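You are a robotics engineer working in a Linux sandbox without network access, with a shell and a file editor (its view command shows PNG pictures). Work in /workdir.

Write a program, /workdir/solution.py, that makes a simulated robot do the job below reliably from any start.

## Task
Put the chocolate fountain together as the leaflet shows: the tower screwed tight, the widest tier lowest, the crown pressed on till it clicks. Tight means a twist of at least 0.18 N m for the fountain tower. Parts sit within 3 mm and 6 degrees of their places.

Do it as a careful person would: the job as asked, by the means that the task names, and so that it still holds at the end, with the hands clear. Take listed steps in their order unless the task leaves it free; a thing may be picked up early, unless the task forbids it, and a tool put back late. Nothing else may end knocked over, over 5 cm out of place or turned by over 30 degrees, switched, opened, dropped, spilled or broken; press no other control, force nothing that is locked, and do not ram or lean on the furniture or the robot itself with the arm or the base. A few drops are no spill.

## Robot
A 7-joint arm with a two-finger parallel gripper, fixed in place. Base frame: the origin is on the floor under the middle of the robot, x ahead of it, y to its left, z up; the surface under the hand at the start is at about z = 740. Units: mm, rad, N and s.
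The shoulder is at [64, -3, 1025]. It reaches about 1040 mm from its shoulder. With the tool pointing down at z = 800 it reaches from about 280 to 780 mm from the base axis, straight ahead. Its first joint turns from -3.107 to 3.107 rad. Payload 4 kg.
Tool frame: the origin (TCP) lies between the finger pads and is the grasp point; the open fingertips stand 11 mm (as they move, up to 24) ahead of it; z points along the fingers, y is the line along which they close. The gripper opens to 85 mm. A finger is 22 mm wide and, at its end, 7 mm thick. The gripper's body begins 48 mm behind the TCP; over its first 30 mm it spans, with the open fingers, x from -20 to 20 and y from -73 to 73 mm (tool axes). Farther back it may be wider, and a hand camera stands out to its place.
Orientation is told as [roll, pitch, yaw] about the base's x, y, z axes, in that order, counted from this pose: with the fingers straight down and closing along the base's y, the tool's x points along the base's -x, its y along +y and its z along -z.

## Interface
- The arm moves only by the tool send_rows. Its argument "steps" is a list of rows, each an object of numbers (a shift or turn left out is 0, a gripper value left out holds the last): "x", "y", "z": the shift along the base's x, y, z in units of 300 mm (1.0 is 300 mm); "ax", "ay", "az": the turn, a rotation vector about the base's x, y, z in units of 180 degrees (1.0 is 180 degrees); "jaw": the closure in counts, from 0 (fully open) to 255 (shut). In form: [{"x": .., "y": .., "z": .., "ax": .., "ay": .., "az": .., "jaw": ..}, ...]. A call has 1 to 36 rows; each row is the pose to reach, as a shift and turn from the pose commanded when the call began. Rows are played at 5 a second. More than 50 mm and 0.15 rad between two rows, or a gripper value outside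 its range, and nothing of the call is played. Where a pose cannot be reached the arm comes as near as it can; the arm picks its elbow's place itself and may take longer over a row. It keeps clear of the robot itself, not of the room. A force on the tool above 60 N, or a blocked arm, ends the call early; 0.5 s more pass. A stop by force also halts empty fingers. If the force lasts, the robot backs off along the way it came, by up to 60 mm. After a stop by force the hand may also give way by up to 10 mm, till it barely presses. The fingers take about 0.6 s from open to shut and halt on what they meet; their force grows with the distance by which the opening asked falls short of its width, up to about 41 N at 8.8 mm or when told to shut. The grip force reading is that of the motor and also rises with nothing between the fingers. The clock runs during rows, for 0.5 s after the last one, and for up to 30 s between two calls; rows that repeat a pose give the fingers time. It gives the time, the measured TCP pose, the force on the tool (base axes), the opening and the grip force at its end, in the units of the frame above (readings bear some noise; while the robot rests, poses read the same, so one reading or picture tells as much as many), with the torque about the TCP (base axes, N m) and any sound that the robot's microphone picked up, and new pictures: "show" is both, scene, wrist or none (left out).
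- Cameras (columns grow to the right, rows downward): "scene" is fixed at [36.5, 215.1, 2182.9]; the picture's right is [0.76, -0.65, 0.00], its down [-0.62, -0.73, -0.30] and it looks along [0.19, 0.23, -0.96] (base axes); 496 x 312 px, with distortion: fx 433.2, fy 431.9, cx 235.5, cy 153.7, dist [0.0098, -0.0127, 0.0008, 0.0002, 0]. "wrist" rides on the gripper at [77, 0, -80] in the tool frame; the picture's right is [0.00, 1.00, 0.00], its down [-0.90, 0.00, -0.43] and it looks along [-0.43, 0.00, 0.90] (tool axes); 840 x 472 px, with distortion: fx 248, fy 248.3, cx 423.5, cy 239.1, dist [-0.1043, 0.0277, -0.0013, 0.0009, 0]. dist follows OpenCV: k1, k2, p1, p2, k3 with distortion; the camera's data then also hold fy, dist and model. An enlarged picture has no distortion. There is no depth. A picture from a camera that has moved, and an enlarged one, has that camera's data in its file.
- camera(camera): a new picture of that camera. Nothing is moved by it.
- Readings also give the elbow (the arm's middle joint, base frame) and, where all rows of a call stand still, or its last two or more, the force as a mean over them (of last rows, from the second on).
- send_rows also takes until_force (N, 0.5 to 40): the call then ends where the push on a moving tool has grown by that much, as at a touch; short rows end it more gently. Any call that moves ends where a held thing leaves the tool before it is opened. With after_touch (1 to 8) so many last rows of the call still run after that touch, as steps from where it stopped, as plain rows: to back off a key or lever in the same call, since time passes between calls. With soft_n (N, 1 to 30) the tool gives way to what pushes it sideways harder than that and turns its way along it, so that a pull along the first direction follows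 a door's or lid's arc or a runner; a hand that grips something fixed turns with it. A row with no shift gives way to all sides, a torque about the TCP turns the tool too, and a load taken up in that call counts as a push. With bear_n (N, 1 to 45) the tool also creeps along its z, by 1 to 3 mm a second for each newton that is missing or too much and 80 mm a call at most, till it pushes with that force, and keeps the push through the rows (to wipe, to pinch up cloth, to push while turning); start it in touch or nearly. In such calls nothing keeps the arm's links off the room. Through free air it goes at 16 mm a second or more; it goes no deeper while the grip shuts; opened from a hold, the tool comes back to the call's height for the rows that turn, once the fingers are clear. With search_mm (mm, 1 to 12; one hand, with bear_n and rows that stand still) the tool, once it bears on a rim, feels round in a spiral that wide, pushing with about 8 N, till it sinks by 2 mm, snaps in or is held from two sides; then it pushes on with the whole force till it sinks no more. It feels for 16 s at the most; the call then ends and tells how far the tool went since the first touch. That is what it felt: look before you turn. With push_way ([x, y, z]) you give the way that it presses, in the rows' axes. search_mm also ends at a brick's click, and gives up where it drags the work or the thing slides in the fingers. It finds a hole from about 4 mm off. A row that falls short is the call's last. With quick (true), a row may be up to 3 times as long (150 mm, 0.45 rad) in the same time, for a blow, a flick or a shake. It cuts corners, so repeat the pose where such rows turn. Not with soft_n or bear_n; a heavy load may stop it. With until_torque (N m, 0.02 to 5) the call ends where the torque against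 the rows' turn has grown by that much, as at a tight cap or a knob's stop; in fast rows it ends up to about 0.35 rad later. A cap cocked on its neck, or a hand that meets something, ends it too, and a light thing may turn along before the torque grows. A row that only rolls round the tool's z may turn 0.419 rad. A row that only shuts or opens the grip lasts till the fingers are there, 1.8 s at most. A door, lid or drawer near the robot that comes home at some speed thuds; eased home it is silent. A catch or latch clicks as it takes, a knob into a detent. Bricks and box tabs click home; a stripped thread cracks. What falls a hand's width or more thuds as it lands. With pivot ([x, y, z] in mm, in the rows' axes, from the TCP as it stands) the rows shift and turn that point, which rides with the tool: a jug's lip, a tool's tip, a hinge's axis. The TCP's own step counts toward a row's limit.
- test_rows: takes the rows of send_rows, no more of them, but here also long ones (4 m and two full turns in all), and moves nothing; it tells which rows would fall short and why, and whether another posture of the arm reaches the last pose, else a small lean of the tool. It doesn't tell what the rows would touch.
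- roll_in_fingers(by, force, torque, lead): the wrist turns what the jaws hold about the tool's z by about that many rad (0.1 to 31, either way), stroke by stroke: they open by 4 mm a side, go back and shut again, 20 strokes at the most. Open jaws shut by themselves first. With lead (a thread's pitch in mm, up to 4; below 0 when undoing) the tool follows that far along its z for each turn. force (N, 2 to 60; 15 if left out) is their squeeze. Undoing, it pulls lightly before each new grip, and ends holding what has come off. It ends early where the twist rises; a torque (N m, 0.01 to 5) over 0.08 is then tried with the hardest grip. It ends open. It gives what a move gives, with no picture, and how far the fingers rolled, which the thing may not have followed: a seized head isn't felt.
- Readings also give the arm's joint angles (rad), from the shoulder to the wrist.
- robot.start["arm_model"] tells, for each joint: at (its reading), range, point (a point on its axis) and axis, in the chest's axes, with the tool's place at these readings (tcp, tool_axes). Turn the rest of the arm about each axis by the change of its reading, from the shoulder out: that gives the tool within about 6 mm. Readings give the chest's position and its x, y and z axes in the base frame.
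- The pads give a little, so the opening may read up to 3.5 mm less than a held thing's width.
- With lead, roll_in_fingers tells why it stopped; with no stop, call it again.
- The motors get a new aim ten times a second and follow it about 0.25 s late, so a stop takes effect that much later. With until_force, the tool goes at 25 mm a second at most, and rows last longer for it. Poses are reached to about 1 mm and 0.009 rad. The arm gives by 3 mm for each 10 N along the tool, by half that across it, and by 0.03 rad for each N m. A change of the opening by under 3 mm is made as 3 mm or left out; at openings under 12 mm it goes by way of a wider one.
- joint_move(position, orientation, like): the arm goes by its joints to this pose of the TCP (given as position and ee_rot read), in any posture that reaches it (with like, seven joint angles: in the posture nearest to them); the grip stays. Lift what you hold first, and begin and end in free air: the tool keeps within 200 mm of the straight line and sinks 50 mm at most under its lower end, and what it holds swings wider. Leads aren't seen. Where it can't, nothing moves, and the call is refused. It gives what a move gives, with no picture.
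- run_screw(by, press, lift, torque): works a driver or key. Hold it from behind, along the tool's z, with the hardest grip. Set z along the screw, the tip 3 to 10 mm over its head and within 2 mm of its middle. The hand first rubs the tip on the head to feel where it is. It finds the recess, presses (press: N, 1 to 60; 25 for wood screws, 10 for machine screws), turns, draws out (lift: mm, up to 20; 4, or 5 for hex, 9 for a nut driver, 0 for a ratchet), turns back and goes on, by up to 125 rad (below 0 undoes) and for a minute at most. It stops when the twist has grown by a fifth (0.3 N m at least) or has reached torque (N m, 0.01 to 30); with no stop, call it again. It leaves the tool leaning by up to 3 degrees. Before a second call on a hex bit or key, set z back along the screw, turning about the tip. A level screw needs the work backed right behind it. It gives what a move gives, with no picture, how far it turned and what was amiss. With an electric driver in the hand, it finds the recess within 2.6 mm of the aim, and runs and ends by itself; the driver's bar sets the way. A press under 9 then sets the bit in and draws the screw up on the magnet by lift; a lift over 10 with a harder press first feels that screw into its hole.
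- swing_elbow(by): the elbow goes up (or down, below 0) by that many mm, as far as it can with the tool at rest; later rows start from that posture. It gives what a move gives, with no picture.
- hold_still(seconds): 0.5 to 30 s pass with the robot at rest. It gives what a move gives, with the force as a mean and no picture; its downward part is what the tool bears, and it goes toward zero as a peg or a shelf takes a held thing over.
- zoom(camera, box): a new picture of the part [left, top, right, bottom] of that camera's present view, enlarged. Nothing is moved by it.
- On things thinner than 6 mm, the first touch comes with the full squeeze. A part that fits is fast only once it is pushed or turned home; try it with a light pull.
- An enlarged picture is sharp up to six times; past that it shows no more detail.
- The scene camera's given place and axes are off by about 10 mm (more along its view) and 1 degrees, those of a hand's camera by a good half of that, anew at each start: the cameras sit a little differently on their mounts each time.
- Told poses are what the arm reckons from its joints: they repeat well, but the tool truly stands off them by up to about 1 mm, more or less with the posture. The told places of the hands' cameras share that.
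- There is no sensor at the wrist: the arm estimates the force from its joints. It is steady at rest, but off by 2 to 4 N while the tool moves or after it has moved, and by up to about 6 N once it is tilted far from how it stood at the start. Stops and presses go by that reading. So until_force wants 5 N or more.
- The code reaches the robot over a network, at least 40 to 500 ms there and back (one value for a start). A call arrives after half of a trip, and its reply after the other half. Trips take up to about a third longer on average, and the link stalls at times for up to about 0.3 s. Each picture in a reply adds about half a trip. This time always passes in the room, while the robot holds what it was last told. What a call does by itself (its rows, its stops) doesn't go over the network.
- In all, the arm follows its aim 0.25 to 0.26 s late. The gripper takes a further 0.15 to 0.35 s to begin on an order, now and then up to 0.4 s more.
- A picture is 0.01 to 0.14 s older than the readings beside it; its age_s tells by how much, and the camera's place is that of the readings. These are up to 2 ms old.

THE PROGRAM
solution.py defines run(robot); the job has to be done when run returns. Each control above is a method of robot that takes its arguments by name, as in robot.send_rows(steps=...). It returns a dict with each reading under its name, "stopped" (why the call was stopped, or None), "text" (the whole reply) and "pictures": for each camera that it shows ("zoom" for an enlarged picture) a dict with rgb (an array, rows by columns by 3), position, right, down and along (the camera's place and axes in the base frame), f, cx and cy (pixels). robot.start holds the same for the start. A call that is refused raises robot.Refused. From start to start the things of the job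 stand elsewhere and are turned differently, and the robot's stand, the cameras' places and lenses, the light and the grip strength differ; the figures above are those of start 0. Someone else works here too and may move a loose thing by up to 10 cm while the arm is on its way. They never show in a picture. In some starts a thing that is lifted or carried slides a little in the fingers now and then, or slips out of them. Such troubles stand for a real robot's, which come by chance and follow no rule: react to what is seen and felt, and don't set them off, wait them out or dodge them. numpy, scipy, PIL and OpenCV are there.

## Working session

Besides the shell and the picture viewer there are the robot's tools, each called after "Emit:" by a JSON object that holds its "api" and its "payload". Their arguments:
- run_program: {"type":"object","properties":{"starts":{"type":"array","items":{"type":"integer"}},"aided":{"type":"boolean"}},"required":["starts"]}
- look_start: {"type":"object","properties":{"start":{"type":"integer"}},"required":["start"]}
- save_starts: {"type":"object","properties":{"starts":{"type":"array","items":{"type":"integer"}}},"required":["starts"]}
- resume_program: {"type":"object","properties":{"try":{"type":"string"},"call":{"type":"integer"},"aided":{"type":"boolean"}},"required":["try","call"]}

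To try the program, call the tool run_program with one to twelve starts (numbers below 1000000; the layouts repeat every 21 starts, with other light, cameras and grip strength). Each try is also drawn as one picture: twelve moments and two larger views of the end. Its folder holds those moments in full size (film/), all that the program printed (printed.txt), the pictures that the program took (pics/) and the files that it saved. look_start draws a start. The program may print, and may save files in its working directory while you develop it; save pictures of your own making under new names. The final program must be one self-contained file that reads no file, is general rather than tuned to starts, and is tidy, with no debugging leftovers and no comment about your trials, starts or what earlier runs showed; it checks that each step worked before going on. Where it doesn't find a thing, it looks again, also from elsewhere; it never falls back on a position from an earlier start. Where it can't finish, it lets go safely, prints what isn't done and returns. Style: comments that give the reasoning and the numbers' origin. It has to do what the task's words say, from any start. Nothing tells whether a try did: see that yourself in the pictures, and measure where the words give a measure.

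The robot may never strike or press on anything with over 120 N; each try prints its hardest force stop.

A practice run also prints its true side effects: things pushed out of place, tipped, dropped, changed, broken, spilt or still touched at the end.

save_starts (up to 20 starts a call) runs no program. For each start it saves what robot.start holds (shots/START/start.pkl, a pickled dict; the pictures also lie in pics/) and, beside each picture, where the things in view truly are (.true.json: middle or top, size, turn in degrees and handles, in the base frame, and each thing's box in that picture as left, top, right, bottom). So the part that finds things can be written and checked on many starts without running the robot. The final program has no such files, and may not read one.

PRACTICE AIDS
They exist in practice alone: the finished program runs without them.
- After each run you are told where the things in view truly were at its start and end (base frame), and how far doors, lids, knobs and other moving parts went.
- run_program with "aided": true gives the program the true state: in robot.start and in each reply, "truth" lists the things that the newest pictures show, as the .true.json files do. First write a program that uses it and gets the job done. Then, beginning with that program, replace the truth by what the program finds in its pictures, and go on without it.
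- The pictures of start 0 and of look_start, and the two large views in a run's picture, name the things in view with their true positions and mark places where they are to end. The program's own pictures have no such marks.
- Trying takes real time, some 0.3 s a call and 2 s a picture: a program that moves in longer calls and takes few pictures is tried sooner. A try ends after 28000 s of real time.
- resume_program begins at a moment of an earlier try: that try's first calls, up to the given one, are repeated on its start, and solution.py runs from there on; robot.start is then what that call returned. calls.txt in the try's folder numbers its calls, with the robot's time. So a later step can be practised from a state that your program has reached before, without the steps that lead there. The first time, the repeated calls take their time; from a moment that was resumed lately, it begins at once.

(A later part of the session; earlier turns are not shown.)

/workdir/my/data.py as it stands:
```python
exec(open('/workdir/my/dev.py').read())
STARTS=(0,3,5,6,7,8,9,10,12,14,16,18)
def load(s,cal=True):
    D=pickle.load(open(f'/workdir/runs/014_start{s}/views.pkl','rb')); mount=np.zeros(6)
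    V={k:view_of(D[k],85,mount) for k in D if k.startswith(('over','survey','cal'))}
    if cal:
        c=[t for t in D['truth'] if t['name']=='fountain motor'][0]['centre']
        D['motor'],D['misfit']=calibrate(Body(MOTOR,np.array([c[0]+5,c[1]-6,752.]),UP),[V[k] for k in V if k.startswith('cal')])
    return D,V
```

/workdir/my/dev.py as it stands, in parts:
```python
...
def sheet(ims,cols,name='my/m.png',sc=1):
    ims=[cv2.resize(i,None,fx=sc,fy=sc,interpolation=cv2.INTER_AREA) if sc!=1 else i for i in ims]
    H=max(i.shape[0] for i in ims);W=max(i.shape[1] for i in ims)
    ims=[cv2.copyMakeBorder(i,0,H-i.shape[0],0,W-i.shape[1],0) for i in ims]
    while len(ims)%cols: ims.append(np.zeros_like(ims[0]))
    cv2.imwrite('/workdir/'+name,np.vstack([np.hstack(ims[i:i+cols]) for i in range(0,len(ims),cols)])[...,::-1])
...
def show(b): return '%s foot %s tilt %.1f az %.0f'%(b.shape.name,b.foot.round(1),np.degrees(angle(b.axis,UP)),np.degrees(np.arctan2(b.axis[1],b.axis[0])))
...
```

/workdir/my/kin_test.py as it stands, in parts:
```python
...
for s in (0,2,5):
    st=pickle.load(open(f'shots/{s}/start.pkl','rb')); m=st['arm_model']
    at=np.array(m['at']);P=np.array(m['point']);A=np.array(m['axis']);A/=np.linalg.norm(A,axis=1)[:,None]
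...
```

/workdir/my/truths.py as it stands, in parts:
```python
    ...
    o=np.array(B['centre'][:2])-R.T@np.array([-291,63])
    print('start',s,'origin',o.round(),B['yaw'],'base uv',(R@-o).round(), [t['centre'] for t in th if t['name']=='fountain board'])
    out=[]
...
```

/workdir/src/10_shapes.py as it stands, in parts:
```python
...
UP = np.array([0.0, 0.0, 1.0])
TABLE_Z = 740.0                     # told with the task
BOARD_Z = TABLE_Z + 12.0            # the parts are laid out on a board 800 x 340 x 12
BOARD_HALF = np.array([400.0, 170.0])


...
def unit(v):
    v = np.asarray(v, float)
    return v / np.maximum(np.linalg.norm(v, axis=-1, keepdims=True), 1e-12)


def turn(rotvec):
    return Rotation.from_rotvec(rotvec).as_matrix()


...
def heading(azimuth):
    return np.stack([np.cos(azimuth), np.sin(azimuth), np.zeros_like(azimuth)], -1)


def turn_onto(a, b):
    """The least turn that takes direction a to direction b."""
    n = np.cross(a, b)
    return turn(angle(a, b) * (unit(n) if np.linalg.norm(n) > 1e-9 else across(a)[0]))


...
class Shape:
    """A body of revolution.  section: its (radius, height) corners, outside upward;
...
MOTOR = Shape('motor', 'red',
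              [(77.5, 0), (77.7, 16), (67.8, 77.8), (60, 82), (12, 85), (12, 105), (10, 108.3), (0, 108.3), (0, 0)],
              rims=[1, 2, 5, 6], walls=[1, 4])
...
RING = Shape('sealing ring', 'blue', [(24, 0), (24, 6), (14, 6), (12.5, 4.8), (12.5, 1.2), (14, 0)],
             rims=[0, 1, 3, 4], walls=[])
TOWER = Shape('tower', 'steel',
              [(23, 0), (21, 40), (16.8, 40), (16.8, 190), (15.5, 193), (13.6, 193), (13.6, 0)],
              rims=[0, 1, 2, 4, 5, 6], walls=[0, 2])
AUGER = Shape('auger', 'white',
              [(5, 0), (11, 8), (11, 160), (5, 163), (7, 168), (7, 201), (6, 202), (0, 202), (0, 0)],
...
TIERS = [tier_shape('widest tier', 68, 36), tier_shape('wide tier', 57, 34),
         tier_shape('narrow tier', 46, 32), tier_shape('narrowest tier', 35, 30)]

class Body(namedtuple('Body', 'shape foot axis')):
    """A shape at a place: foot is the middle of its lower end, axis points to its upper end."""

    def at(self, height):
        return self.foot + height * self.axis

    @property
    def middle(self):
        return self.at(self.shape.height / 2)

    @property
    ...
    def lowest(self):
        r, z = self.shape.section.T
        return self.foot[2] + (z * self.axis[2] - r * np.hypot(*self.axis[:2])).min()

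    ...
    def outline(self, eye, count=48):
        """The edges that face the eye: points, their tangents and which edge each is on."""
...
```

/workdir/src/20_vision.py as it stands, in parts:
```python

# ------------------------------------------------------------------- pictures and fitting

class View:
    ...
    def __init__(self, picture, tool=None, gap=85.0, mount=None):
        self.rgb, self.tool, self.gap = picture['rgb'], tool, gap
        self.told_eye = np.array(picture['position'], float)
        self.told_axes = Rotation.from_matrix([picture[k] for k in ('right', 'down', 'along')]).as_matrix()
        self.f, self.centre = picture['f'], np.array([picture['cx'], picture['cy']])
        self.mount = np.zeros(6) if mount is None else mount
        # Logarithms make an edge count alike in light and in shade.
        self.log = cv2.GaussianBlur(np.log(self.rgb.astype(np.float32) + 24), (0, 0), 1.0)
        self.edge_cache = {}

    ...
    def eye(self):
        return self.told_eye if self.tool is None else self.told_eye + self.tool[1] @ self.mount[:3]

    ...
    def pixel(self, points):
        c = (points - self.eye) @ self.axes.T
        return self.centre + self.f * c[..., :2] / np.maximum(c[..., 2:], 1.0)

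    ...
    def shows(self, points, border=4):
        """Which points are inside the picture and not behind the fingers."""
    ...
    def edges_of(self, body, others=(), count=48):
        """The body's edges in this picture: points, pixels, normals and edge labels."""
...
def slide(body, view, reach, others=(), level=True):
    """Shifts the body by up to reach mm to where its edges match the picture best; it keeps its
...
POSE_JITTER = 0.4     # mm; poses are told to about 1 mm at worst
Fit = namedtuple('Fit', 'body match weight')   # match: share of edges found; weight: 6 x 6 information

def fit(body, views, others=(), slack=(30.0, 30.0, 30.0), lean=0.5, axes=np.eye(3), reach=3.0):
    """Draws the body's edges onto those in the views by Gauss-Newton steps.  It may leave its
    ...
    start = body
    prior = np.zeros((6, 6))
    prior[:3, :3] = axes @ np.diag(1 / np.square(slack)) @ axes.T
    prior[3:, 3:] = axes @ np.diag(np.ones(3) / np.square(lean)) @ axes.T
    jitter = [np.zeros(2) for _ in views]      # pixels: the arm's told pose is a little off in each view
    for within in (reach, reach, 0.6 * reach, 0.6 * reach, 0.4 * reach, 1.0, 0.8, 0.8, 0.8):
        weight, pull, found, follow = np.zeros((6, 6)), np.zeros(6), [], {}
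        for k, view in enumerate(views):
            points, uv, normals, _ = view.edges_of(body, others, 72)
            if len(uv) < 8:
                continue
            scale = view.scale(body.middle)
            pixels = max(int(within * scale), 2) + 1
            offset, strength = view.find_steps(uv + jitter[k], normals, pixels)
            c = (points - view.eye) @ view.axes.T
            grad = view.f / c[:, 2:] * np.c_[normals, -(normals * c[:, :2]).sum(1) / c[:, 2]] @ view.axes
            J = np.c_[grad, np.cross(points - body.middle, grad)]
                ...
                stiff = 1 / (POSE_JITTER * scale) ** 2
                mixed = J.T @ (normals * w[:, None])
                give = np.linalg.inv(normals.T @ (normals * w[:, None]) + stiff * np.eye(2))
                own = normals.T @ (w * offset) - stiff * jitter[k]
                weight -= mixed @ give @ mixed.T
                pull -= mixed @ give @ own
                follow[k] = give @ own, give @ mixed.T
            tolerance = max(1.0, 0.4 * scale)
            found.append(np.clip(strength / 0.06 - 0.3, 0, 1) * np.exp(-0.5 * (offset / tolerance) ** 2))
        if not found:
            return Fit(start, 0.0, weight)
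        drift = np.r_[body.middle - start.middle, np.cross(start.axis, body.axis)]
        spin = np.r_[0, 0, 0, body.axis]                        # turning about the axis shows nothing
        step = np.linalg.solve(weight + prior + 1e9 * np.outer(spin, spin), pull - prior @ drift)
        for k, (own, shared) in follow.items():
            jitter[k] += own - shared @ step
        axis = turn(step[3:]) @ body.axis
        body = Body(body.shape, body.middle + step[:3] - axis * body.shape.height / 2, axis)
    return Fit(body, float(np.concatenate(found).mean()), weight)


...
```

View /workdir/my/m.png

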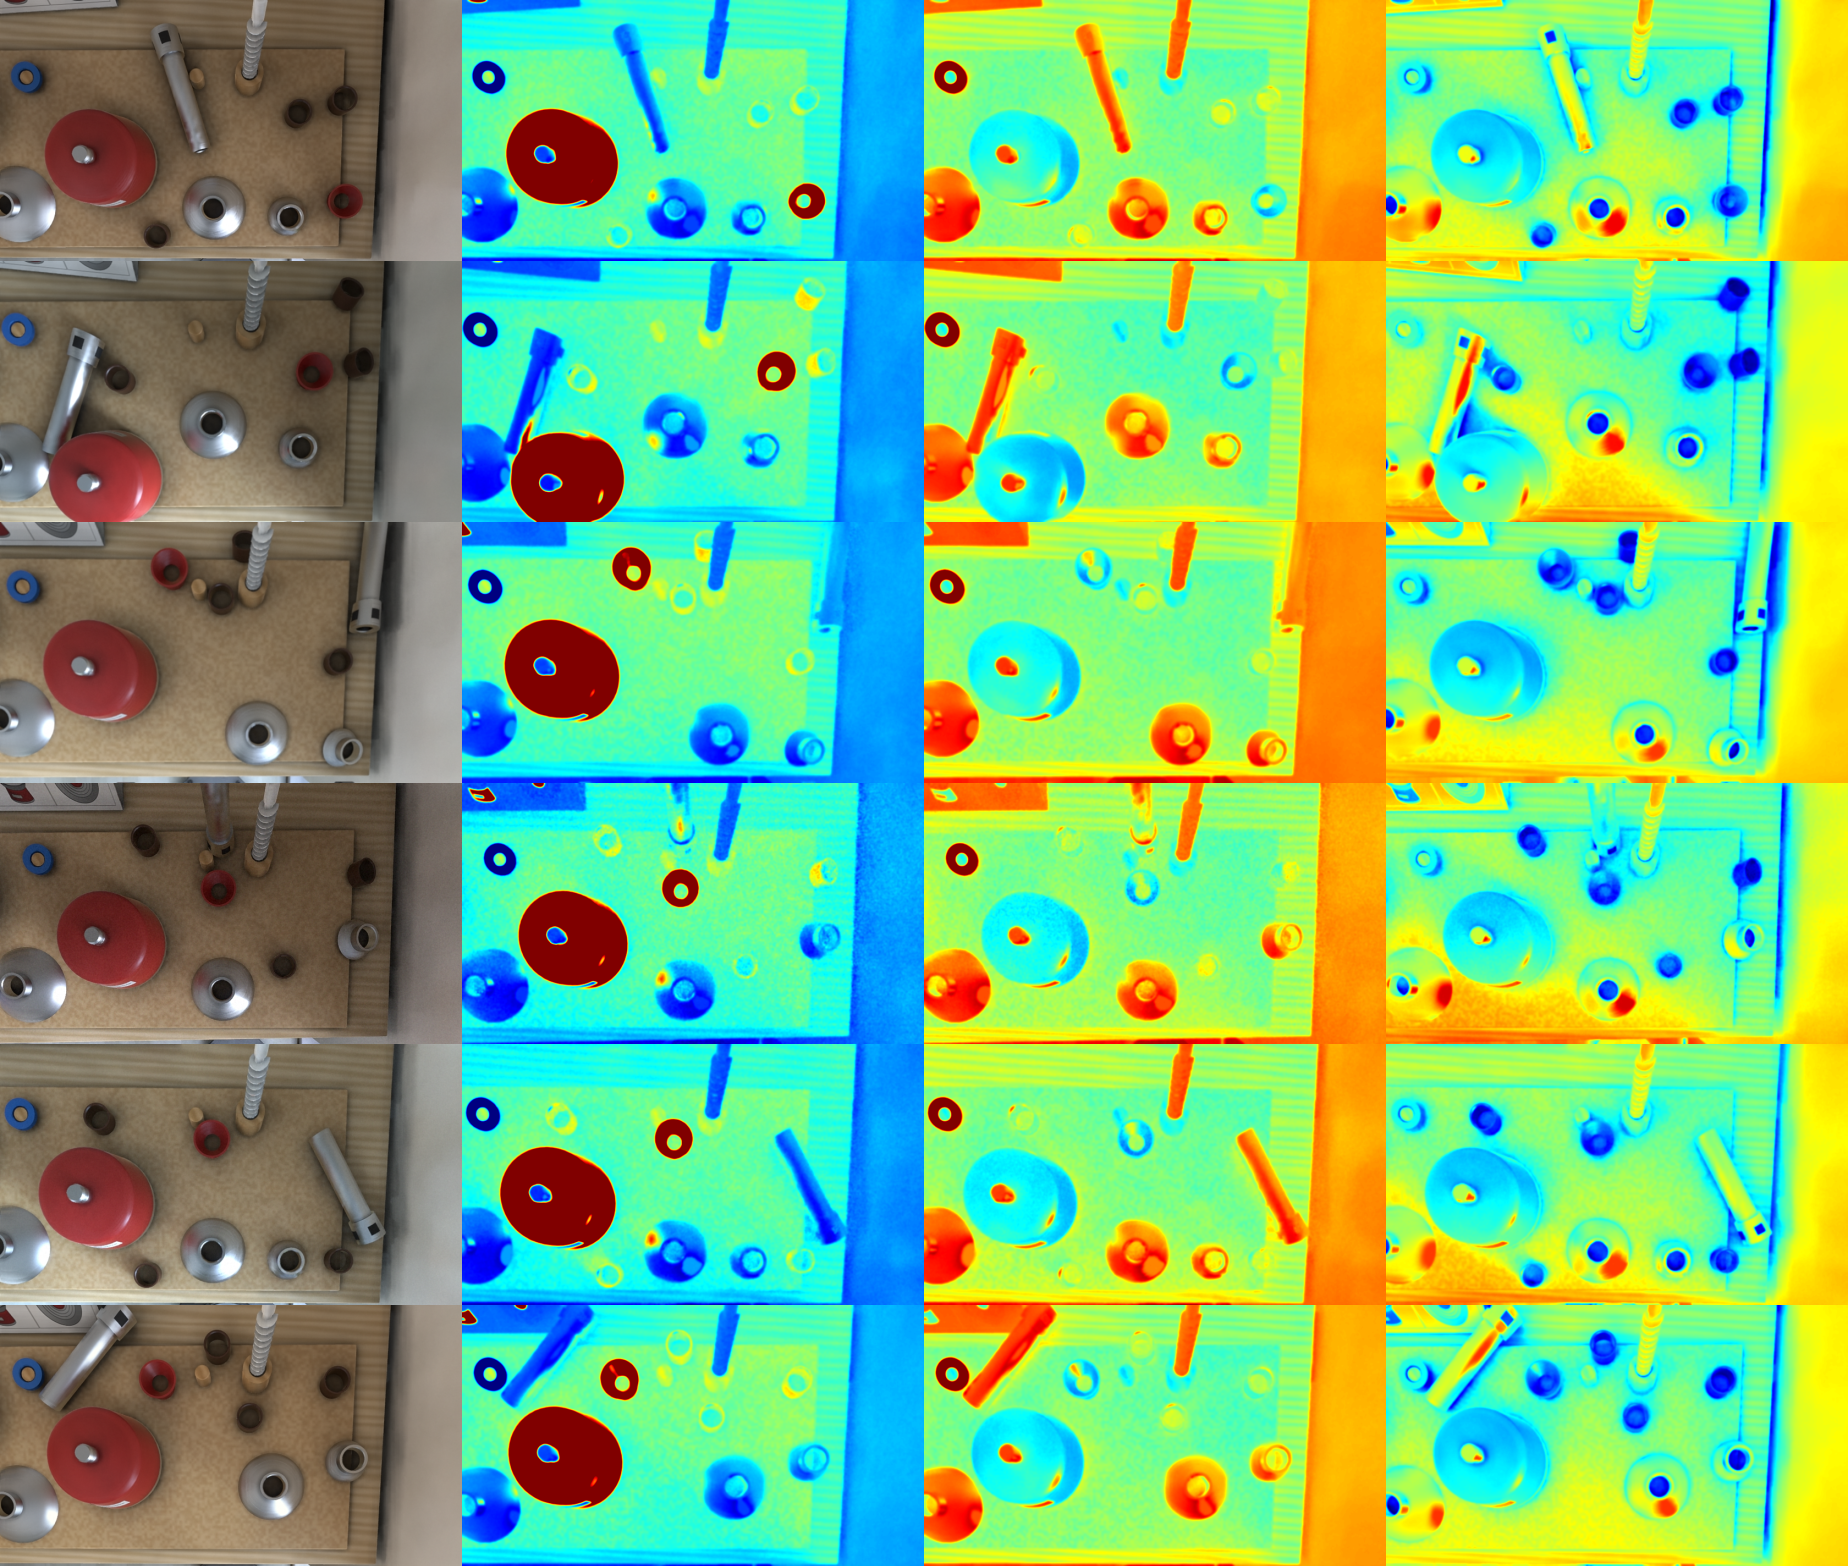

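```bash
cd /workdir && python - <<'E'
s=open('src/20_vision.py').read()
s=s.replace("""Fit = namedtuple('Fit', 'body match weight')   # match: share of edges found; weight: 6 x 6 information""",
"""# match: the share of the body's edges that was found; first: that of its first rim alone;
# weight: the inverse covariance of its place and lean.
Fit = namedtuple('Fit', 'body match first weight')""")
s=s.replace("points, uv, normals, _ = view.edges_of(body, others, 72)","points, uv, normals, labels = view.edges_of(body, others, 72)")
s=s.replace("""            found.append(np.clip(strength / 0.06 - 0.3, 0, 1) * np.exp(-0.5 * (offset / tolerance) ** 2))""",
"""            found.append((np.clip(strength / 0.06 - 0.3, 0, 1) * np.exp(-0.5 * (offset / tolerance) ** 2), labels))""")
s=s.replace("return Fit(start, 0.0, weight)","return Fit(start, 0.0, 0.0, weight)")
s=s.replace("    return Fit(body, float(np.concatenate(found).mean()), weight)","""    found, labels = np.hstack(found)
    first = labels == body.shape.rims[0]
    return Fit(body, found.mean(), found[first].sum() / max(first.sum(), 1), weight)""")
open('src/20_vision.py','w').write(s)
s=open('src/10_shapes.py').read()
s=s.replace("""BOARD_HALF = np.array([400.0, 170.0])
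""","""BOARD_HALF = np.array([400.0, 170.0])
""")
s=s.replace("AUGER = Shape('auger', 'white',","AUGER = Shape('auger', 'steel',").replace("'steel'","'grey'").replace("'brown'","'dark'")
s=s.replace("""

class Body(""","""# What is built onto the board: a cup for the auger, a peg for the tower, a stand for the ring.
HOLDER = Shape('holder', None, [(22, 0), (22, 40), (12.5, 40), (12.5, 0)], rims=[0, 1, 2], walls=[0])
PEG = Shape('peg', None, [(11, 0), (11, 30), (0, 30), (0, 0)], rims=[0, 1], walls=[0])
STAND = Shape('stand', None, [(18, 0), (18, 8), (11, 8), (11, 14), (0, 14), (0, 0)], rims=[3], walls=[])
FIXTURES = {HOLDER: (234, 112), PEG: (172, 146), STAND: (-136, 117)}      # in the board's own frame


class Body(""")
open('src/10_shapes.py','w').write(s)
E
cat > src/30_finding.py <<'E'


# ------------------------------------------------------------ finding the board and the parts

class Board(namedtuple('Board', 'middle yaw')):
    """The board's frame: u along it, v across it and away from the robot, and the height."""

    @property
    def axes(self):
        return np.array([heading(self.yaw), heading(self.yaw + np.pi / 2), UP])

    def point(self, u, v, z=BOARD_Z):
        return np.stack(np.broadcast_arrays(u, v, z), -1) @ self.axes + self.middle * [1, 1, 0]

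    def local(self, points):
        return (points - self.middle * [1, 1, 0]) @ self.axes.T

    def beyond(self, points):
        """How far the points are outside the board's ends and sides."""
        return np.abs(self.local(points)[..., :2]) - BOARD_HALF

    def distance(self, points):
        """Signed distance to the board or the table under it."""
        out = np.concatenate([self.beyond(points), points[..., 2:] - BOARD_Z], -1)
        box = np.linalg.norm(np.maximum(out, 0), axis=-1) + np.minimum(out.max(-1), 0)
        return np.minimum(box, points[..., 2] - TABLE_Z)

    def rest(self, shape, middle, axis):
        """The body with its middle over that place, let down till it touches."""
        body = Body(shape, middle - axis * shape.height / 2, axis)
        skin = body.skin()
        floor = np.where(self.beyond(skin).max(-1) < 0, BOARD_Z, TABLE_Z)
        return body._replace(foot=body.foot + UP * (floor - skin[:, 2]).max())


def find_board(views, near, yaws, reach, step):
    """Lays the views flat at the board's height and looks for its four edges, with its middle
    within reach of near.  Steps are summed along an edge with their sign, so grain cancels."""
    half, n = np.round(BOARD_HALF / step).astype(int), int(reach / step)
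    u, v = np.meshgrid(*[np.arange(-h - n, h + n + 1) * step for h in half], indexing='ij')
    best = 0, None
    for yaw in yaws:
        frame, rise = Board(near, yaw), 0
        for view in views:
            uv = view.pixel(frame.point(u, v)).astype(np.float32)
            flat = cv2.remap(view.log, uv, None, cv2.INTER_LINEAR, borderValue=(np.nan,) * 3)
            flat -= 0.8 * flat.mean(2, keepdims=True)      # hue tells board from table better than shade
            rise = rise + np.clip(np.nan_to_num(np.gradient(flat, axis=(0, 1))) / step, -0.01, 0.01)
        ends = np.linalg.norm(cv2.blur(rise[0], (2 * half[1], 1)), axis=2)[:, half[1]:-half[1]]
        sides = np.linalg.norm(cv2.blur(rise[1], (1, 2 * half[0])), axis=2)[half[0]:-half[0]]
        merit = ends[:2 * n + 1] * ends[-2 * n - 1:] * sides[:, :2 * n + 1] * sides[:, -2 * n - 1:]
        if merit.max() > best[0]:
            i, j = np.unravel_index(merit.argmax(), merit.shape)
            best = merit.max(), Board(frame.point((i - n) * step, (j - n) * step), yaw)
    return best[0] ** 0.25, best[1]


def colour_maps(view, board):
    """How red, blue, grey or dark each pixel is beside the board, which cancels the colour cast."""
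    grid = board.point(*np.meshgrid(np.arange(-390, 400, 15), np.arange(-160, 170, 15))).reshape(-1, 3)
    x, y = view.pixel(grid[view.shows(grid)]).astype(int).T
    d = view.log - np.median(view.log[y, x] if len(x) > 50 else view.log.reshape(-1, 3), 0)
    red, blue, light = d[..., 0] - d[..., 1], d[..., 2] - d[..., :2].mean(2), d.mean(2)
    around = cv2.resize(cv2.medianBlur(np.clip(128 + 60 * light[::8, ::8], 0, 255).astype(np.uint8), 19),
                        light.shape[::-1]) / 60 - 128 / 60
    red, blue, grey, dark = np.clip([red / 0.12 - 1, blue / 0.15 - 4, blue / 0.15 - 0.5, (around - light) / 0.35 - 0.4], 0, 1)
    return dict(red=red, blue=blue, grey=grey * (1 - blue), dark=dark * (1 - red))


class Search:
    """Looks for parts in a set of views.  Colour proposes places, edges decide; what has been
    found is painted out, so that it isn't taken for something else."""

    def __init__(self, views, board, known=()):
        self.views, self.board, self.known = views, board, []
        self.colours = [colour_maps(view, board) for view in views]
        for body in known:
            self.paint_out(body)

    def paint_out(self, body):
        self.known.append(body)
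        for view, maps in zip(self.views, self.colours):
            hull = cv2.convexHull(np.clip(view.pixel(body.skin()), -2000, 2000).astype(np.int32))
            for colour in maps.values():
                cv2.fillConvexPoly(colour, hull, np.nan)

    def share(self, colour, points):
        """For sets of points: the mean of that colour over those that show."""
        total = count = 0
        for view, maps in zip(self.views, self.colours):
            value = cv2.remap(maps[colour].astype(np.float32), view.pixel(points).astype(np.float32), None,
                              cv2.INTER_NEAREST, borderValue=np.nan)
            total, count = total + np.nansum(value, 1), count + np.isfinite(value).sum(1)
        return total / np.maximum(count, 0.6 * points.shape[1])

    def seeds(self, shape, axes, number):
        """The places and axes where the part's colour fills its outline best, and not its surroundings."""
        u, v = np.meshgrid(np.arange(-460, 461, 7.0), np.arange(-215, 331, 7.0))
        floor = np.where((np.abs(u) < BOARD_HALF[0]) & (np.abs(v) < BOARD_HALF[1]), BOARD_Z, TABLE_Z)
        places, merits = self.board.point(u, v, floor).reshape(-1, 3), []
        for axis in axes:
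            body = Body(shape, -axis * shape.height / 2, axis)
            lift, colour = -UP * body.lowest(), shape.colour
            skin, out = body.skin(), heading(np.arange(16) * np.pi / 8)
            inside = skin[np.linspace(0, len(skin) - 1, 24).astype(int)]
            around = skin[(skin @ out.T).argmax(0)] + 9 * out
            if shape is TOWER and abs(axis[2]) > 0.9:
                # Upright steel mirrors the board; only the bore stands out.
                colour, inside, around = 'dark', UP * shape.height / 2 + 7 * out, UP * shape.height / 2 + 22 * out
            merit = self.share(colour, places[:, None] + lift + inside[::4])
            some = merit > 0.3
            merit[some] = (self.share(colour, places[some, None] + lift + inside)
                           - 0.7 * self.share(colour, places[some, None] + lift + around)) if some.any() else 0
            merits.append(merit * some)
        merits = np.array(merits)
        for _ in range(number):
            k, i = np.unravel_index(merits.argmax(), merits.shape)
            if merits[k, i] < 0.25:
                return
            merits[:, np.linalg.norm(places - places[i], axis=1) < 0.7 * shape.radius + 6] = 0
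            yield places[i], axes[k]

    def variants(self, shape, place, axis):
        """The ways in which the part may rest there; over the board's edge it leans outward."""
        if abs(axis[2]) < 0.9:
            axes = [sign * turn(UP * a) @ axis + UP * pitch for sign in (1, -1) for a in (-0.07, 0, 0.07)
                    for pitch in (-0.08, 0, 0.08)]
            if shape.height < 2 * shape.radius:
                axes = [turn(UP * a) @ axis for a in np.arange(12) * np.pi / 6]
            return [self.board.rest(shape, place, unit(a)) for a in axes]
        bodies = [self.board.rest(shape, place, axis)]
        if shape is RING:
            bodies.append(bodies[0]._replace(foot=bodies[0].foot + 8 * UP))        # on its stand
        outward = self.board.axes[:2] * np.sign(self.board.local(place)[:2, None])
        for out in outward[self.board.beyond(place) > -15]:
            bodies += [self.board.rest(shape, place, turn_onto(UP, unit(UP + s * out)) @ axis)
                       for s in (0.15, 0.3, 0.45, 0.65) if s < 16 / shape.radius]
        return bodies

    def find(self, shape, axes, number=1):
        """The best fits of that shape, so many at most."""
        fits = []
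        for place, axis in self.seeds(shape, axes, 3 + 2 * number):
            tries = []
            for body in self.variants(shape, place, axis):
                reach = 10 + shape.size / 10
                slid = [slide(body, view, reach, self.known) for view in self.views
                        if len(view.edges_of(body, self.known)[0]) > 0.5 * len(body.outline(view.eye)[0])]
                tries += sorted(slid, key=lambda t: -t[0])[:1]
            for _, body in sorted(tries, key=lambda t: -t[0])[:2]:
                fits.append(fit(body, self.views, self.known, slack=(10, 10, 3), lean=0.1))
        found = []
        for seen in sorted(fits, key=lambda f: -self.merit(f)):
            if len(found) < number and self.merit(seen) > 0.45 and self.is_free(seen.body):
                found.append(seen)
                self.paint_out(seen.body)
        return found

    def merit(self, seen):
        # The tiers differ in nothing but the skirt's rim.
        return min(seen.match, seen.first) if seen.body.shape in TIERS else seen.match

    def is_free(self, body):
        """Whether the body rests on the board or the table and runs through nothing known."""
        skin = body.skin()
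        return -5 < self.board.distance(skin).min() < 12 and all(
            np.linalg.norm(body.middle - other.middle) > 0.7 * (body.shape.radius + other.shape.radius)
            and other.distance(skin).min() > -5 for other in self.known)


LYING = list(heading(np.arange(24) * np.pi / 24))
E
cat > my/t3.py <<'E'
exec(open('/workdir/my/data.py').read())
ims=[]
for s in STARTS:
    D,V=load(s,False); o,y=D['board']; v=V['over']; az=np.arctan2(v.eye[1],v.eye[0]-60)
    S=pickle.load(open(f'shots/{s}/start.pkl','rb'))['pictures']['scene']; aim=S['position']+np.array(S['along'])*(752-S['position'][2])/S['along'][2]
    t=time.time(); m,B=find_board([v],aim,az-np.pi/2+np.radians(np.arange(-60,61,1.0)),200,4); t1=time.time()-t
    tb=[t for t in D['truth'] if t['name']=='fountain board'][0]
    f=Search([v],B).find(MOTOR,[UP])
    D,V=load(s); t=time.time(); m2,B2=find_board([V['survey0'],V['survey1']],B.middle,B.yaw+np.radians(np.arange(-2,2.1,.2)),24,1.5)
    print(s,'%.4f'%m,(B.middle-tb['centre'])[:2],'%.1f'%np.degrees(B.yaw-y),'%.1fs'%t1,'| %.4f'%m2,(B2.middle-tb['centre'])[:2],'%.1f'%np.degrees(B2.yaw-y),'%.1fs'%(time.time()-t),[(g.body.foot-D['motor'].foot,round(g.match,2)) for g in f])
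E
python my/t3.py
```

```text
0 0.0053 [ 31.38 -41.39] 0.6 0.8s | 0.0084 [ 47.31 -46.64] 0.2 0.7s []
3 0.0045 [ 33.65 -28.3 ] 0.5 1.0s | 0.0087 [ 32.58 -37.84] -0.1 0.6s [(array([-3.92,  5.78,  3.1 ]), np.float64(0.71))]
5 0.0046 [-45.05  13.11] 0.0 0.9s | 0.0079 [-35.42  37.47] -0.2 0.6s [(array([ 3.52,  4.39, -1.78]), np.float64(0.81))]
6 0.0047 [-56.25  23.76] 1.6 0.9s | 0.0082 [-46.37  48.02] 0.2 0.7s []
7 0.0052 [ 13.66 -50.76] -1.3 0.9s | 0.0097 [ 45.49 -48.9 ] -0.5 0.7s []
8 0.0046 [-33.31  44.12] 0.1 0.9s | 0.0078 [-35.45  35.64] -0.1 0.6s []
9 0.0070 [2.49 0.31] 0.2 0.9s | 0.0150 [1.04 3.33] 0.0 0.7s []
10 0.0054 [  4.29 -42.67] -1.1 0.9s | 0.0072 [ 19.12 -59.66] -0.1 0.6s []
12 0.0041 [-88.18  43.55] 0.0 1.0s | 0.0048 [-67.07  56.44] 0.4 0.6s [(array([-6.94, -3.71,  1.66]), np.float64(0.88))]
14 0.0045 [-55.63  16.31] -0.3 1.0s | 0.0060 [-36.52   3.61] 0.1 0.7s [(array([-4.61, -0.01, -0.72]), np.float64(0.84))]
16 0.0057 [ 41.9 -33.5] 0.5 0.9s | 0.0103 [ 39.79 -39.87] 0.1 0.7s [(array([ 7.86,  2.05, -1.7 ]), np.float64(0.78))]
18 0.0039 [-62.31   6.73] -0.3 1.0s | 0.0036 [-49.5   23.65] -0.3 0.7s [(array([-8.54, -0.22, -1.84]), np.float64(0.7))]
```

```bash
cd /workdir && python - <<'E'
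s=open('src/30_finding.py').read()
a=s.index('def find_board'); b=s.index('def colour_maps')
s=s[:a]+'''def find_board(views, near, yaws, reach, step):
    """Finds the board with its middle within reach of near.  It is of a warmer brown than the
    table, so along each edge a band inside is warmer than a band outside; only wood counts."""
    half, n, band = np.round(BOARD_HALF / step).astype(int), int(reach / step), int(18 / step)
    u, v = np.meshgrid(*[(np.arange(-h - n - band, h + n + band) + 0.5) * step for h in half], indexing='ij')
    maps = []
    for view in views:
        warmth, redness = view.log[..., 0] - view.log[..., 2], view.log[..., 0] - view.log[..., 1]
        brown = (warmth > 0.25) & (redness < 0.6 * warmth)
        warmth = warmth - np.median(warmth[brown] if brown.any() else 0)
        wood = cv2.erode((brown & (np.abs(warmth) < 0.18)).astype(np.float32), np.ones((3, 3)))
        maps.append(np.dstack([warmth * wood, wood]).astype(np.float32))

    def edge_steps(flat, length):
        """The rise in warmth along the first axis, over bands of that length."""
        sums = cv2.integral(np.ascontiguousarray(flat))
        sums = sums[band:] - sums[:-band]
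        sums = (sums[:, length:] - sums[:, :-length])[:, band:-band] / (band * length)
        mean = sums[..., 0] / np.maximum(sums[..., 1], 1e-3)
        rise = (mean[band:] - mean[:-band]) * np.minimum(np.minimum(sums[band:, :, 1], sums[:-band, :, 1]) / 0.6, 1)
        return np.clip(rise[:2 * n + 1], 0.003, 0.1) * np.clip(-rise[-2 * n - 1:], 0.003, 0.1)

    best = 0, None
    for yaw in yaws:
        frame = Board(near, yaw)
        flat = sum(cv2.remap(m, view.pixel(frame.point(u, v)).astype(np.float32), None, cv2.INTER_LINEAR)
                   for view, m in zip(views, maps))
        merit = (edge_steps(flat, 2 * half[1]) * edge_steps(flat.swapaxes(0, 1), 2 * half[0]).T) ** 0.25
        if merit.max() > best[0]:
            i, j = np.unravel_index(merit.argmax(), merit.shape)
            best = merit.max(), Board(frame.point((i - n) * step, (j - n) * step), yaw)
    return best


'''+s[b:]
open('src/30_finding.py','w').write(s)
s=open('my/t3.py').read()
s=s.replace("f=Search([v],B).find(MOTOR,[UP])","f=list(Search([v],B).seeds(MOTOR,[UP],2))").replace("[(g.body.foot-D['motor'].foot,round(g.match,2)) for g in f]","[(g[0]-D['motor'].foot) for g in f]")
open('my/t3.py','w').write(s)
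E
python my/t3.py
```

```text
0 0.0412 [-5.76 -5.  ] 0.6 0.6s | 0.0607 [0.56 1.41] 0.4 0.4s [array([-8.94, -1.63,  0.  ]), array([ -8.13, -80.82,   0.  ])]
3 0.0125 [-1.11 -5.89] 2.5 0.5s | 0.0083 [  0.31 -15.39] 2.1 0.4s [array([-9.08,  2.38,  0.  ]), array([-31.39, -53.11, -12.  ])]
5 0.0422 [5.86 7.45] 0.0 0.5s | 0.0557 [0.58 2.13] 0.2 0.4s [array([ 3.19, 11.31,  0.  ]), array([-26.51, -48.09,   0.  ])]
6 0.0396 [-1.66  5.08] 0.6 0.5s | 0.0472 [1.47 1.84] 0.0 0.4s [array([-4.54,  9.76,  0.  ]), array([-24.75, -49.5 ,   0.  ])]
7 0.0349 [-4.95  3.4 ] -1.3 0.4s | 0.0550 [-1.79  0.2 ] -0.3 0.4s [array([-8.42, -0.68,  0.  ]), array([ -4.89, -65.12,   0.  ])]
8 0.0127 [-1.14 24.5 ] -0.9 0.5s | 0.0136 [ 2.08 -2.01] 0.1 0.4s [array([ 4.29, 19.63,  0.  ]), array([-16.47, -39.44,   0.  ])]
9 0.0144 [  8.48 -20.2 ] 5.2 0.5s | 0.0245 [9.05 3.84] 3.2 0.4s [array([  7.62, -10.03,   0.  ]), array([-16.19, -67.93,   0.  ])]
10 0.0580 [-4.29  5.18] -0.1 0.5s | 0.0715 [ 1.01 -0.13] -0.1 0.4s [array([-6.85,  9.85,  0.  ]), array([-26.72, -49.52,   0.  ])]
12 0.0458 [-8.95 -1.64] 0.0 0.5s | 0.0654 [-1.53 -0.58] 0.0 0.4s [array([-10.71,   2.36,   0.  ]), array([-30.46, -57.06,   0.  ])]
14 0.0058 [-128.81   87.96] 3.7 0.5s | 0.0063 [-130.4    95.29] 4.1 0.4s [array([-2.8 ,  5.26,  0.  ]), array([-28.61, -55.92,   0.  ])]
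16 0.0622 [7.67 0.15] 0.5 0.5s | 0.0652 [-0.81  0.13] 0.1 0.4s [array([5.22, 4.62, 0.  ]), array([-14.08, -54.94,   0.  ])]
18 0.0475 [-12.11   1.04] 0.7 0.5s | 0.0556 [-1.51  3.15] -0.1 0.4s [array([-10.37,   0.66,   0.  ]), array([-29.39, -58.99,   0.  ])]
```

```bash
cd /workdir && cat > my/t4.py <<'E'
exec(open('/workdir/my/data.py').read())
for s in STARTS:
    D,V=load(s,False); B=Board(*D['board']); v=V['over']
    def col(u,vv,z=752):
        g=B.point(*np.meshgrid(u,vv),z).reshape(-1,3); x,y=v.pixel(g[v.shows(g)]).astype(int).T; L=v.log[y,x]
        return np.median(np.c_[L[:,0]-L[:,2],L[:,0]-L[:,1],L.mean(1)],0)
    print(s,'board',col(np.arange(-380,380,10),np.arange(-150,150,10)),'far',col(np.arange(50,400,10),np.arange(200,260,5)),'left',col(np.arange(-435,-415,5),np.arange(-150,150,10)),'right',col(np.arange(415,435,5),np.arange(-150,150,10)),'wall',col(np.arange(500,600,10),np.arange(-150,150,10)),'other',col(np.arange(-800,-650,10),np.arange(-150,0,10)))
E
python my/t4.py
```

```text
0 board [0.36 0.16 4.68] far [0.34 0.14 4.71] left [0.17 0.06 4.77] right [0.34 0.14 4.61] wall [0.11 0.06 5.04] other [0.19 0.11 4.94]
3 board [0.27 0.08 4.88] far [0.27 0.08 4.77] left [0.19 0.04 5.23] right [0.27 0.08 4.75] wall [ 0.06 -0.    5.09] other [0.07 0.02 5.35]
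5 board [0.36 0.15 4.83] far [0.36 0.15 4.85] left [0.29 0.11 5.  ] right [0.36 0.15 4.75] wall [0.13 0.07 5.08] other [0.21 0.11 5.02]
6 board [0.37 0.14 4.7 ] far [0.33 0.12 4.63] left [0.29 0.09 4.87] right [0.28 0.11 4.46] wall [0.09 0.03 5.1 ] other [0.16 0.07 5.04]
7 board [0.38 0.15 4.66] far [0.38 0.14 4.52] left [0.09 0.02 4.7 ] right [0.37 0.14 4.56] wall [0.17 0.07 4.89] other [0.21 0.1  4.96]
8 board [0.34 0.12 4.83] far [0.29 0.1  4.82] left [0.21 0.06 5.05] right [0.26 0.09 4.71] wall [0.05 0.01 5.14] other [0.13 0.05 5.2 ]
9 board [0.34 0.15 4.61] far [0.33 0.14 4.53] left [0.04 0.02 4.82] right [0.32 0.14 4.41] wall [0.1  0.06 4.83] other [0.14 0.09 5.  ]
10 board [0.38 0.17 4.91] far [0.36 0.15 4.99] left [0.29 0.11 5.13] right [0.33 0.14 4.84] wall [0.1  0.06 5.28] other [0.19 0.11 5.15]
12 board [0.46 0.19 4.85] far [0.41 0.16 4.92] left [0.35 0.13 5.06] right [0.4  0.16 4.86] wall [0.15 0.07 5.27] other [0.24 0.11 5.17]
14 board [0.25 0.08 4.68] far [0.24 0.07 4.68] left [-0.03 -0.04  4.79] right [0.22 0.06 4.58] wall [ 0.03 -0.    4.91] other [0.05 0.02 5.06]
16 board [0.39 0.16 4.87] far [0.37 0.15 4.87] left [0.32 0.11 5.07] right [0.37 0.15 4.78] wall [0.16 0.07 5.14] other [0.23 0.11 5.07]
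18 board [0.42 0.2  4.53] far [0.41 0.18 4.55] left [0.3  0.14 4.88] right [0.38 0.17 4.43] wall [0.18 0.1  4.83] other [0.2  0.13 4.99]
```

```bash
cd /workdir && python - <<'E'
s=open('src/30_finding.py').read()
a=s.index('def find_board'); b=s.index('def colour_maps')
s=s[:a]+'''def find_board(views, near, yaws, reach, step):
    """Lays the views flat at the board's height and looks for its four edges, with its middle
    within reach of near.  Gives how clear they are, and the board."""
    half, n, band = np.round(BOARD_HALF / step).astype(int), int(reach / step), int(12 / step)
    u, v = np.meshgrid(*[np.arange(-h - n - band, h + n + band + 1) * step for h in half], indexing='ij')

    def edge_pairs(flats, length):
        """How clear two edges across the first axis are.  Steps are summed along an edge with their
        sign, so grain cancels; where wood ends, that is the table's edge and doesn't count."""
        rise = wide = count = 0
        for flat in flats:
            warmth = flat[..., 0] - flat[..., 2]
            rise = rise + np.clip(np.nan_to_num(np.gradient(flat, axis=0)[band:-band]) / step, -0.015, 0.015)
            jump = np.abs(warmth[2 * band:] - warmth[:-2 * band])
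            wide, count = wide + (jump > 0.13), count + np.isfinite(jump)
        sums = cv2.blur(np.dstack([rise, wide / np.maximum(count, 1)]), (2 * length, 1))[:, length + band:-length - band]
        clear = np.linalg.norm(sums[..., :3], axis=2) * np.clip(1 - sums[..., 3] / 0.7, 0.02, 1)
        return clear[:2 * n + 1] * clear[-2 * n - 1:]

    best = 0, None
    for yaw in yaws:
        frame = Board(near, yaw)
        flats = [cv2.remap(view.log, view.pixel(frame.point(u, v)).astype(np.float32), None, cv2.INTER_LINEAR,
                           borderValue=(np.nan,) * 3) for view in views]
        merit = (edge_pairs(flats, half[1]) * edge_pairs([f.swapaxes(0, 1) for f in flats], half[0]).T) ** 0.25
        if merit.max() > best[0]:
            i, j = np.unravel_index(merit.argmax(), merit.shape)
            best = merit.max(), Board(frame.point((i - n) * step, (j - n) * step), yaw)
    return best


'''+s[b:]
open('src/30_finding.py','w').write(s)
E
python my/t3.py
```

```text
0 0.0082 [ 42.75 -46.93] 0.6 0.9s | 0.0149 [ 54.44 -52.19] 0.2 0.7s [array([-10.32,  -4.47,   0.  ]), array([ -9.61, -73.77,   0.  ])]
3 0.0078 [-83.39  86.58] 0.5 1.1s | 0.0125 [-71.74  72.78] -0.1 0.6s [array([-9.19,  4.53,  0.  ]), array([-33.42, -50.14, -12.  ])]Traceback (most recent call last):
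  File "/workdir/my/t3.py", line 10, in <module>
    print(s,'%.4f'%m,(B.middle-tb['centre'])[:2],'%.1f'%np.degrees(B.yaw-y),'%.1fs'%t1,'| %.4f'%m2,(B2.middle-tb['centre'])[:2],'%.1f'%np.degrees(B2.yaw-y),'%.1fs'%(time.time()-t),[(g[0]-D['motor'].foot) for g in f])
                                                                                                    ^^^^^^^^^
AttributeError: 'NoneType' object has no attribute 'middle'
```

```bash
cd /workdir && cat > my/t4.py <<'E'
exec(open('/workdir/my/data.py').read())
ims=[]
for s in (0,3,9,14,12,18):
    D,V=load(s); B=Board(*D['board']); v=V['over']
    u,vv=np.meshgrid(np.arange(-520,520,1.6),np.arange(280,-260,-1.6))
    ims.append(cv2.remap(v.rgb,v.pixel(B.point(u,vv)).astype(np.float32),None,cv2.INTER_LINEAR))
    if s in(0,14):
      for nm,P in (('left',B.point(np.arange(-470,-380,5)[:,None],np.arange(-40,160,3)[None])),('right',B.point(np.arange(385,485,5)[:,None],np.arange(-160,160,3)[None])),('near',B.point(np.arange(-380,380,3)[None],np.arange(-225,-150,5)[:,None])),('far',B.point(np.arange(-380,380,3)[None],np.arange(150,220,5)[:,None]))):
        L=np.median(cv2.remap(v.log,v.pixel(P).astype(np.float32),None,cv2.INTER_LINEAR),1); print(s,nm,'l',((L.mean(1)-4)*100).astype(int),'w',((L[:,0]-L[:,2])*100).astype(int))
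sheet(ims,3)
E
python my/t4.py
```

```text
0 left l [56 54 53 53 57 60 56 72 82 83 84 85 84 82 81 83 84 84] w [ 6  7  8  5  3  0  8 21 30 29 26 24 22 18 16 19 20 19]
0 right l [56 55 49 33 39 49 55 58 61 63 64 64 62 60 52 21 23 40 55 64] w [42 42 39 39 35 33 33 34 33 33 34 33 33 33 28 15  8  7  8  9]
0 near l [100  99  99  99 101 101 101 104  99  92  86  87  90  88  88] w [-6 -7 -6 -7 -7 -7 -4  9 23 26 27 29 34 35 33]
0 far l [65 64 64 64 57 56 66 66 67 71 71 70 70 71] w [33 35 35 35 36 33 30 31 32 31 32 32 33 32]
14 left l [82 81 78 82 72 70 68 69 68 81 91 93 93 91 89 93 93 92] w [-7 -6 -7 -9 -6 -7 -7 -7 -5  4  6  7  7  9 11  7  5  3]
14 right l [49 47 42 39 44 48 52 53 55 56 58 60 59 59 57 55 48 27 24 32] w [26 24 21 23 21 21 20 20 22 21 23 23 23 22 24 23 18  7  0  0]
14 near l [122 119 118 116 114 112 114 116 111 108 105 105 102 100  99] w [-22 -22 -22 -22 -20 -19 -12   3  10  10  11  15  19  19  18]
14 far l [64 65 66 64 54 60 67 72 74 75 76 76 75 74] w [25 26 26 27 24 21 21 21 21 21 21 21 21 20]
```

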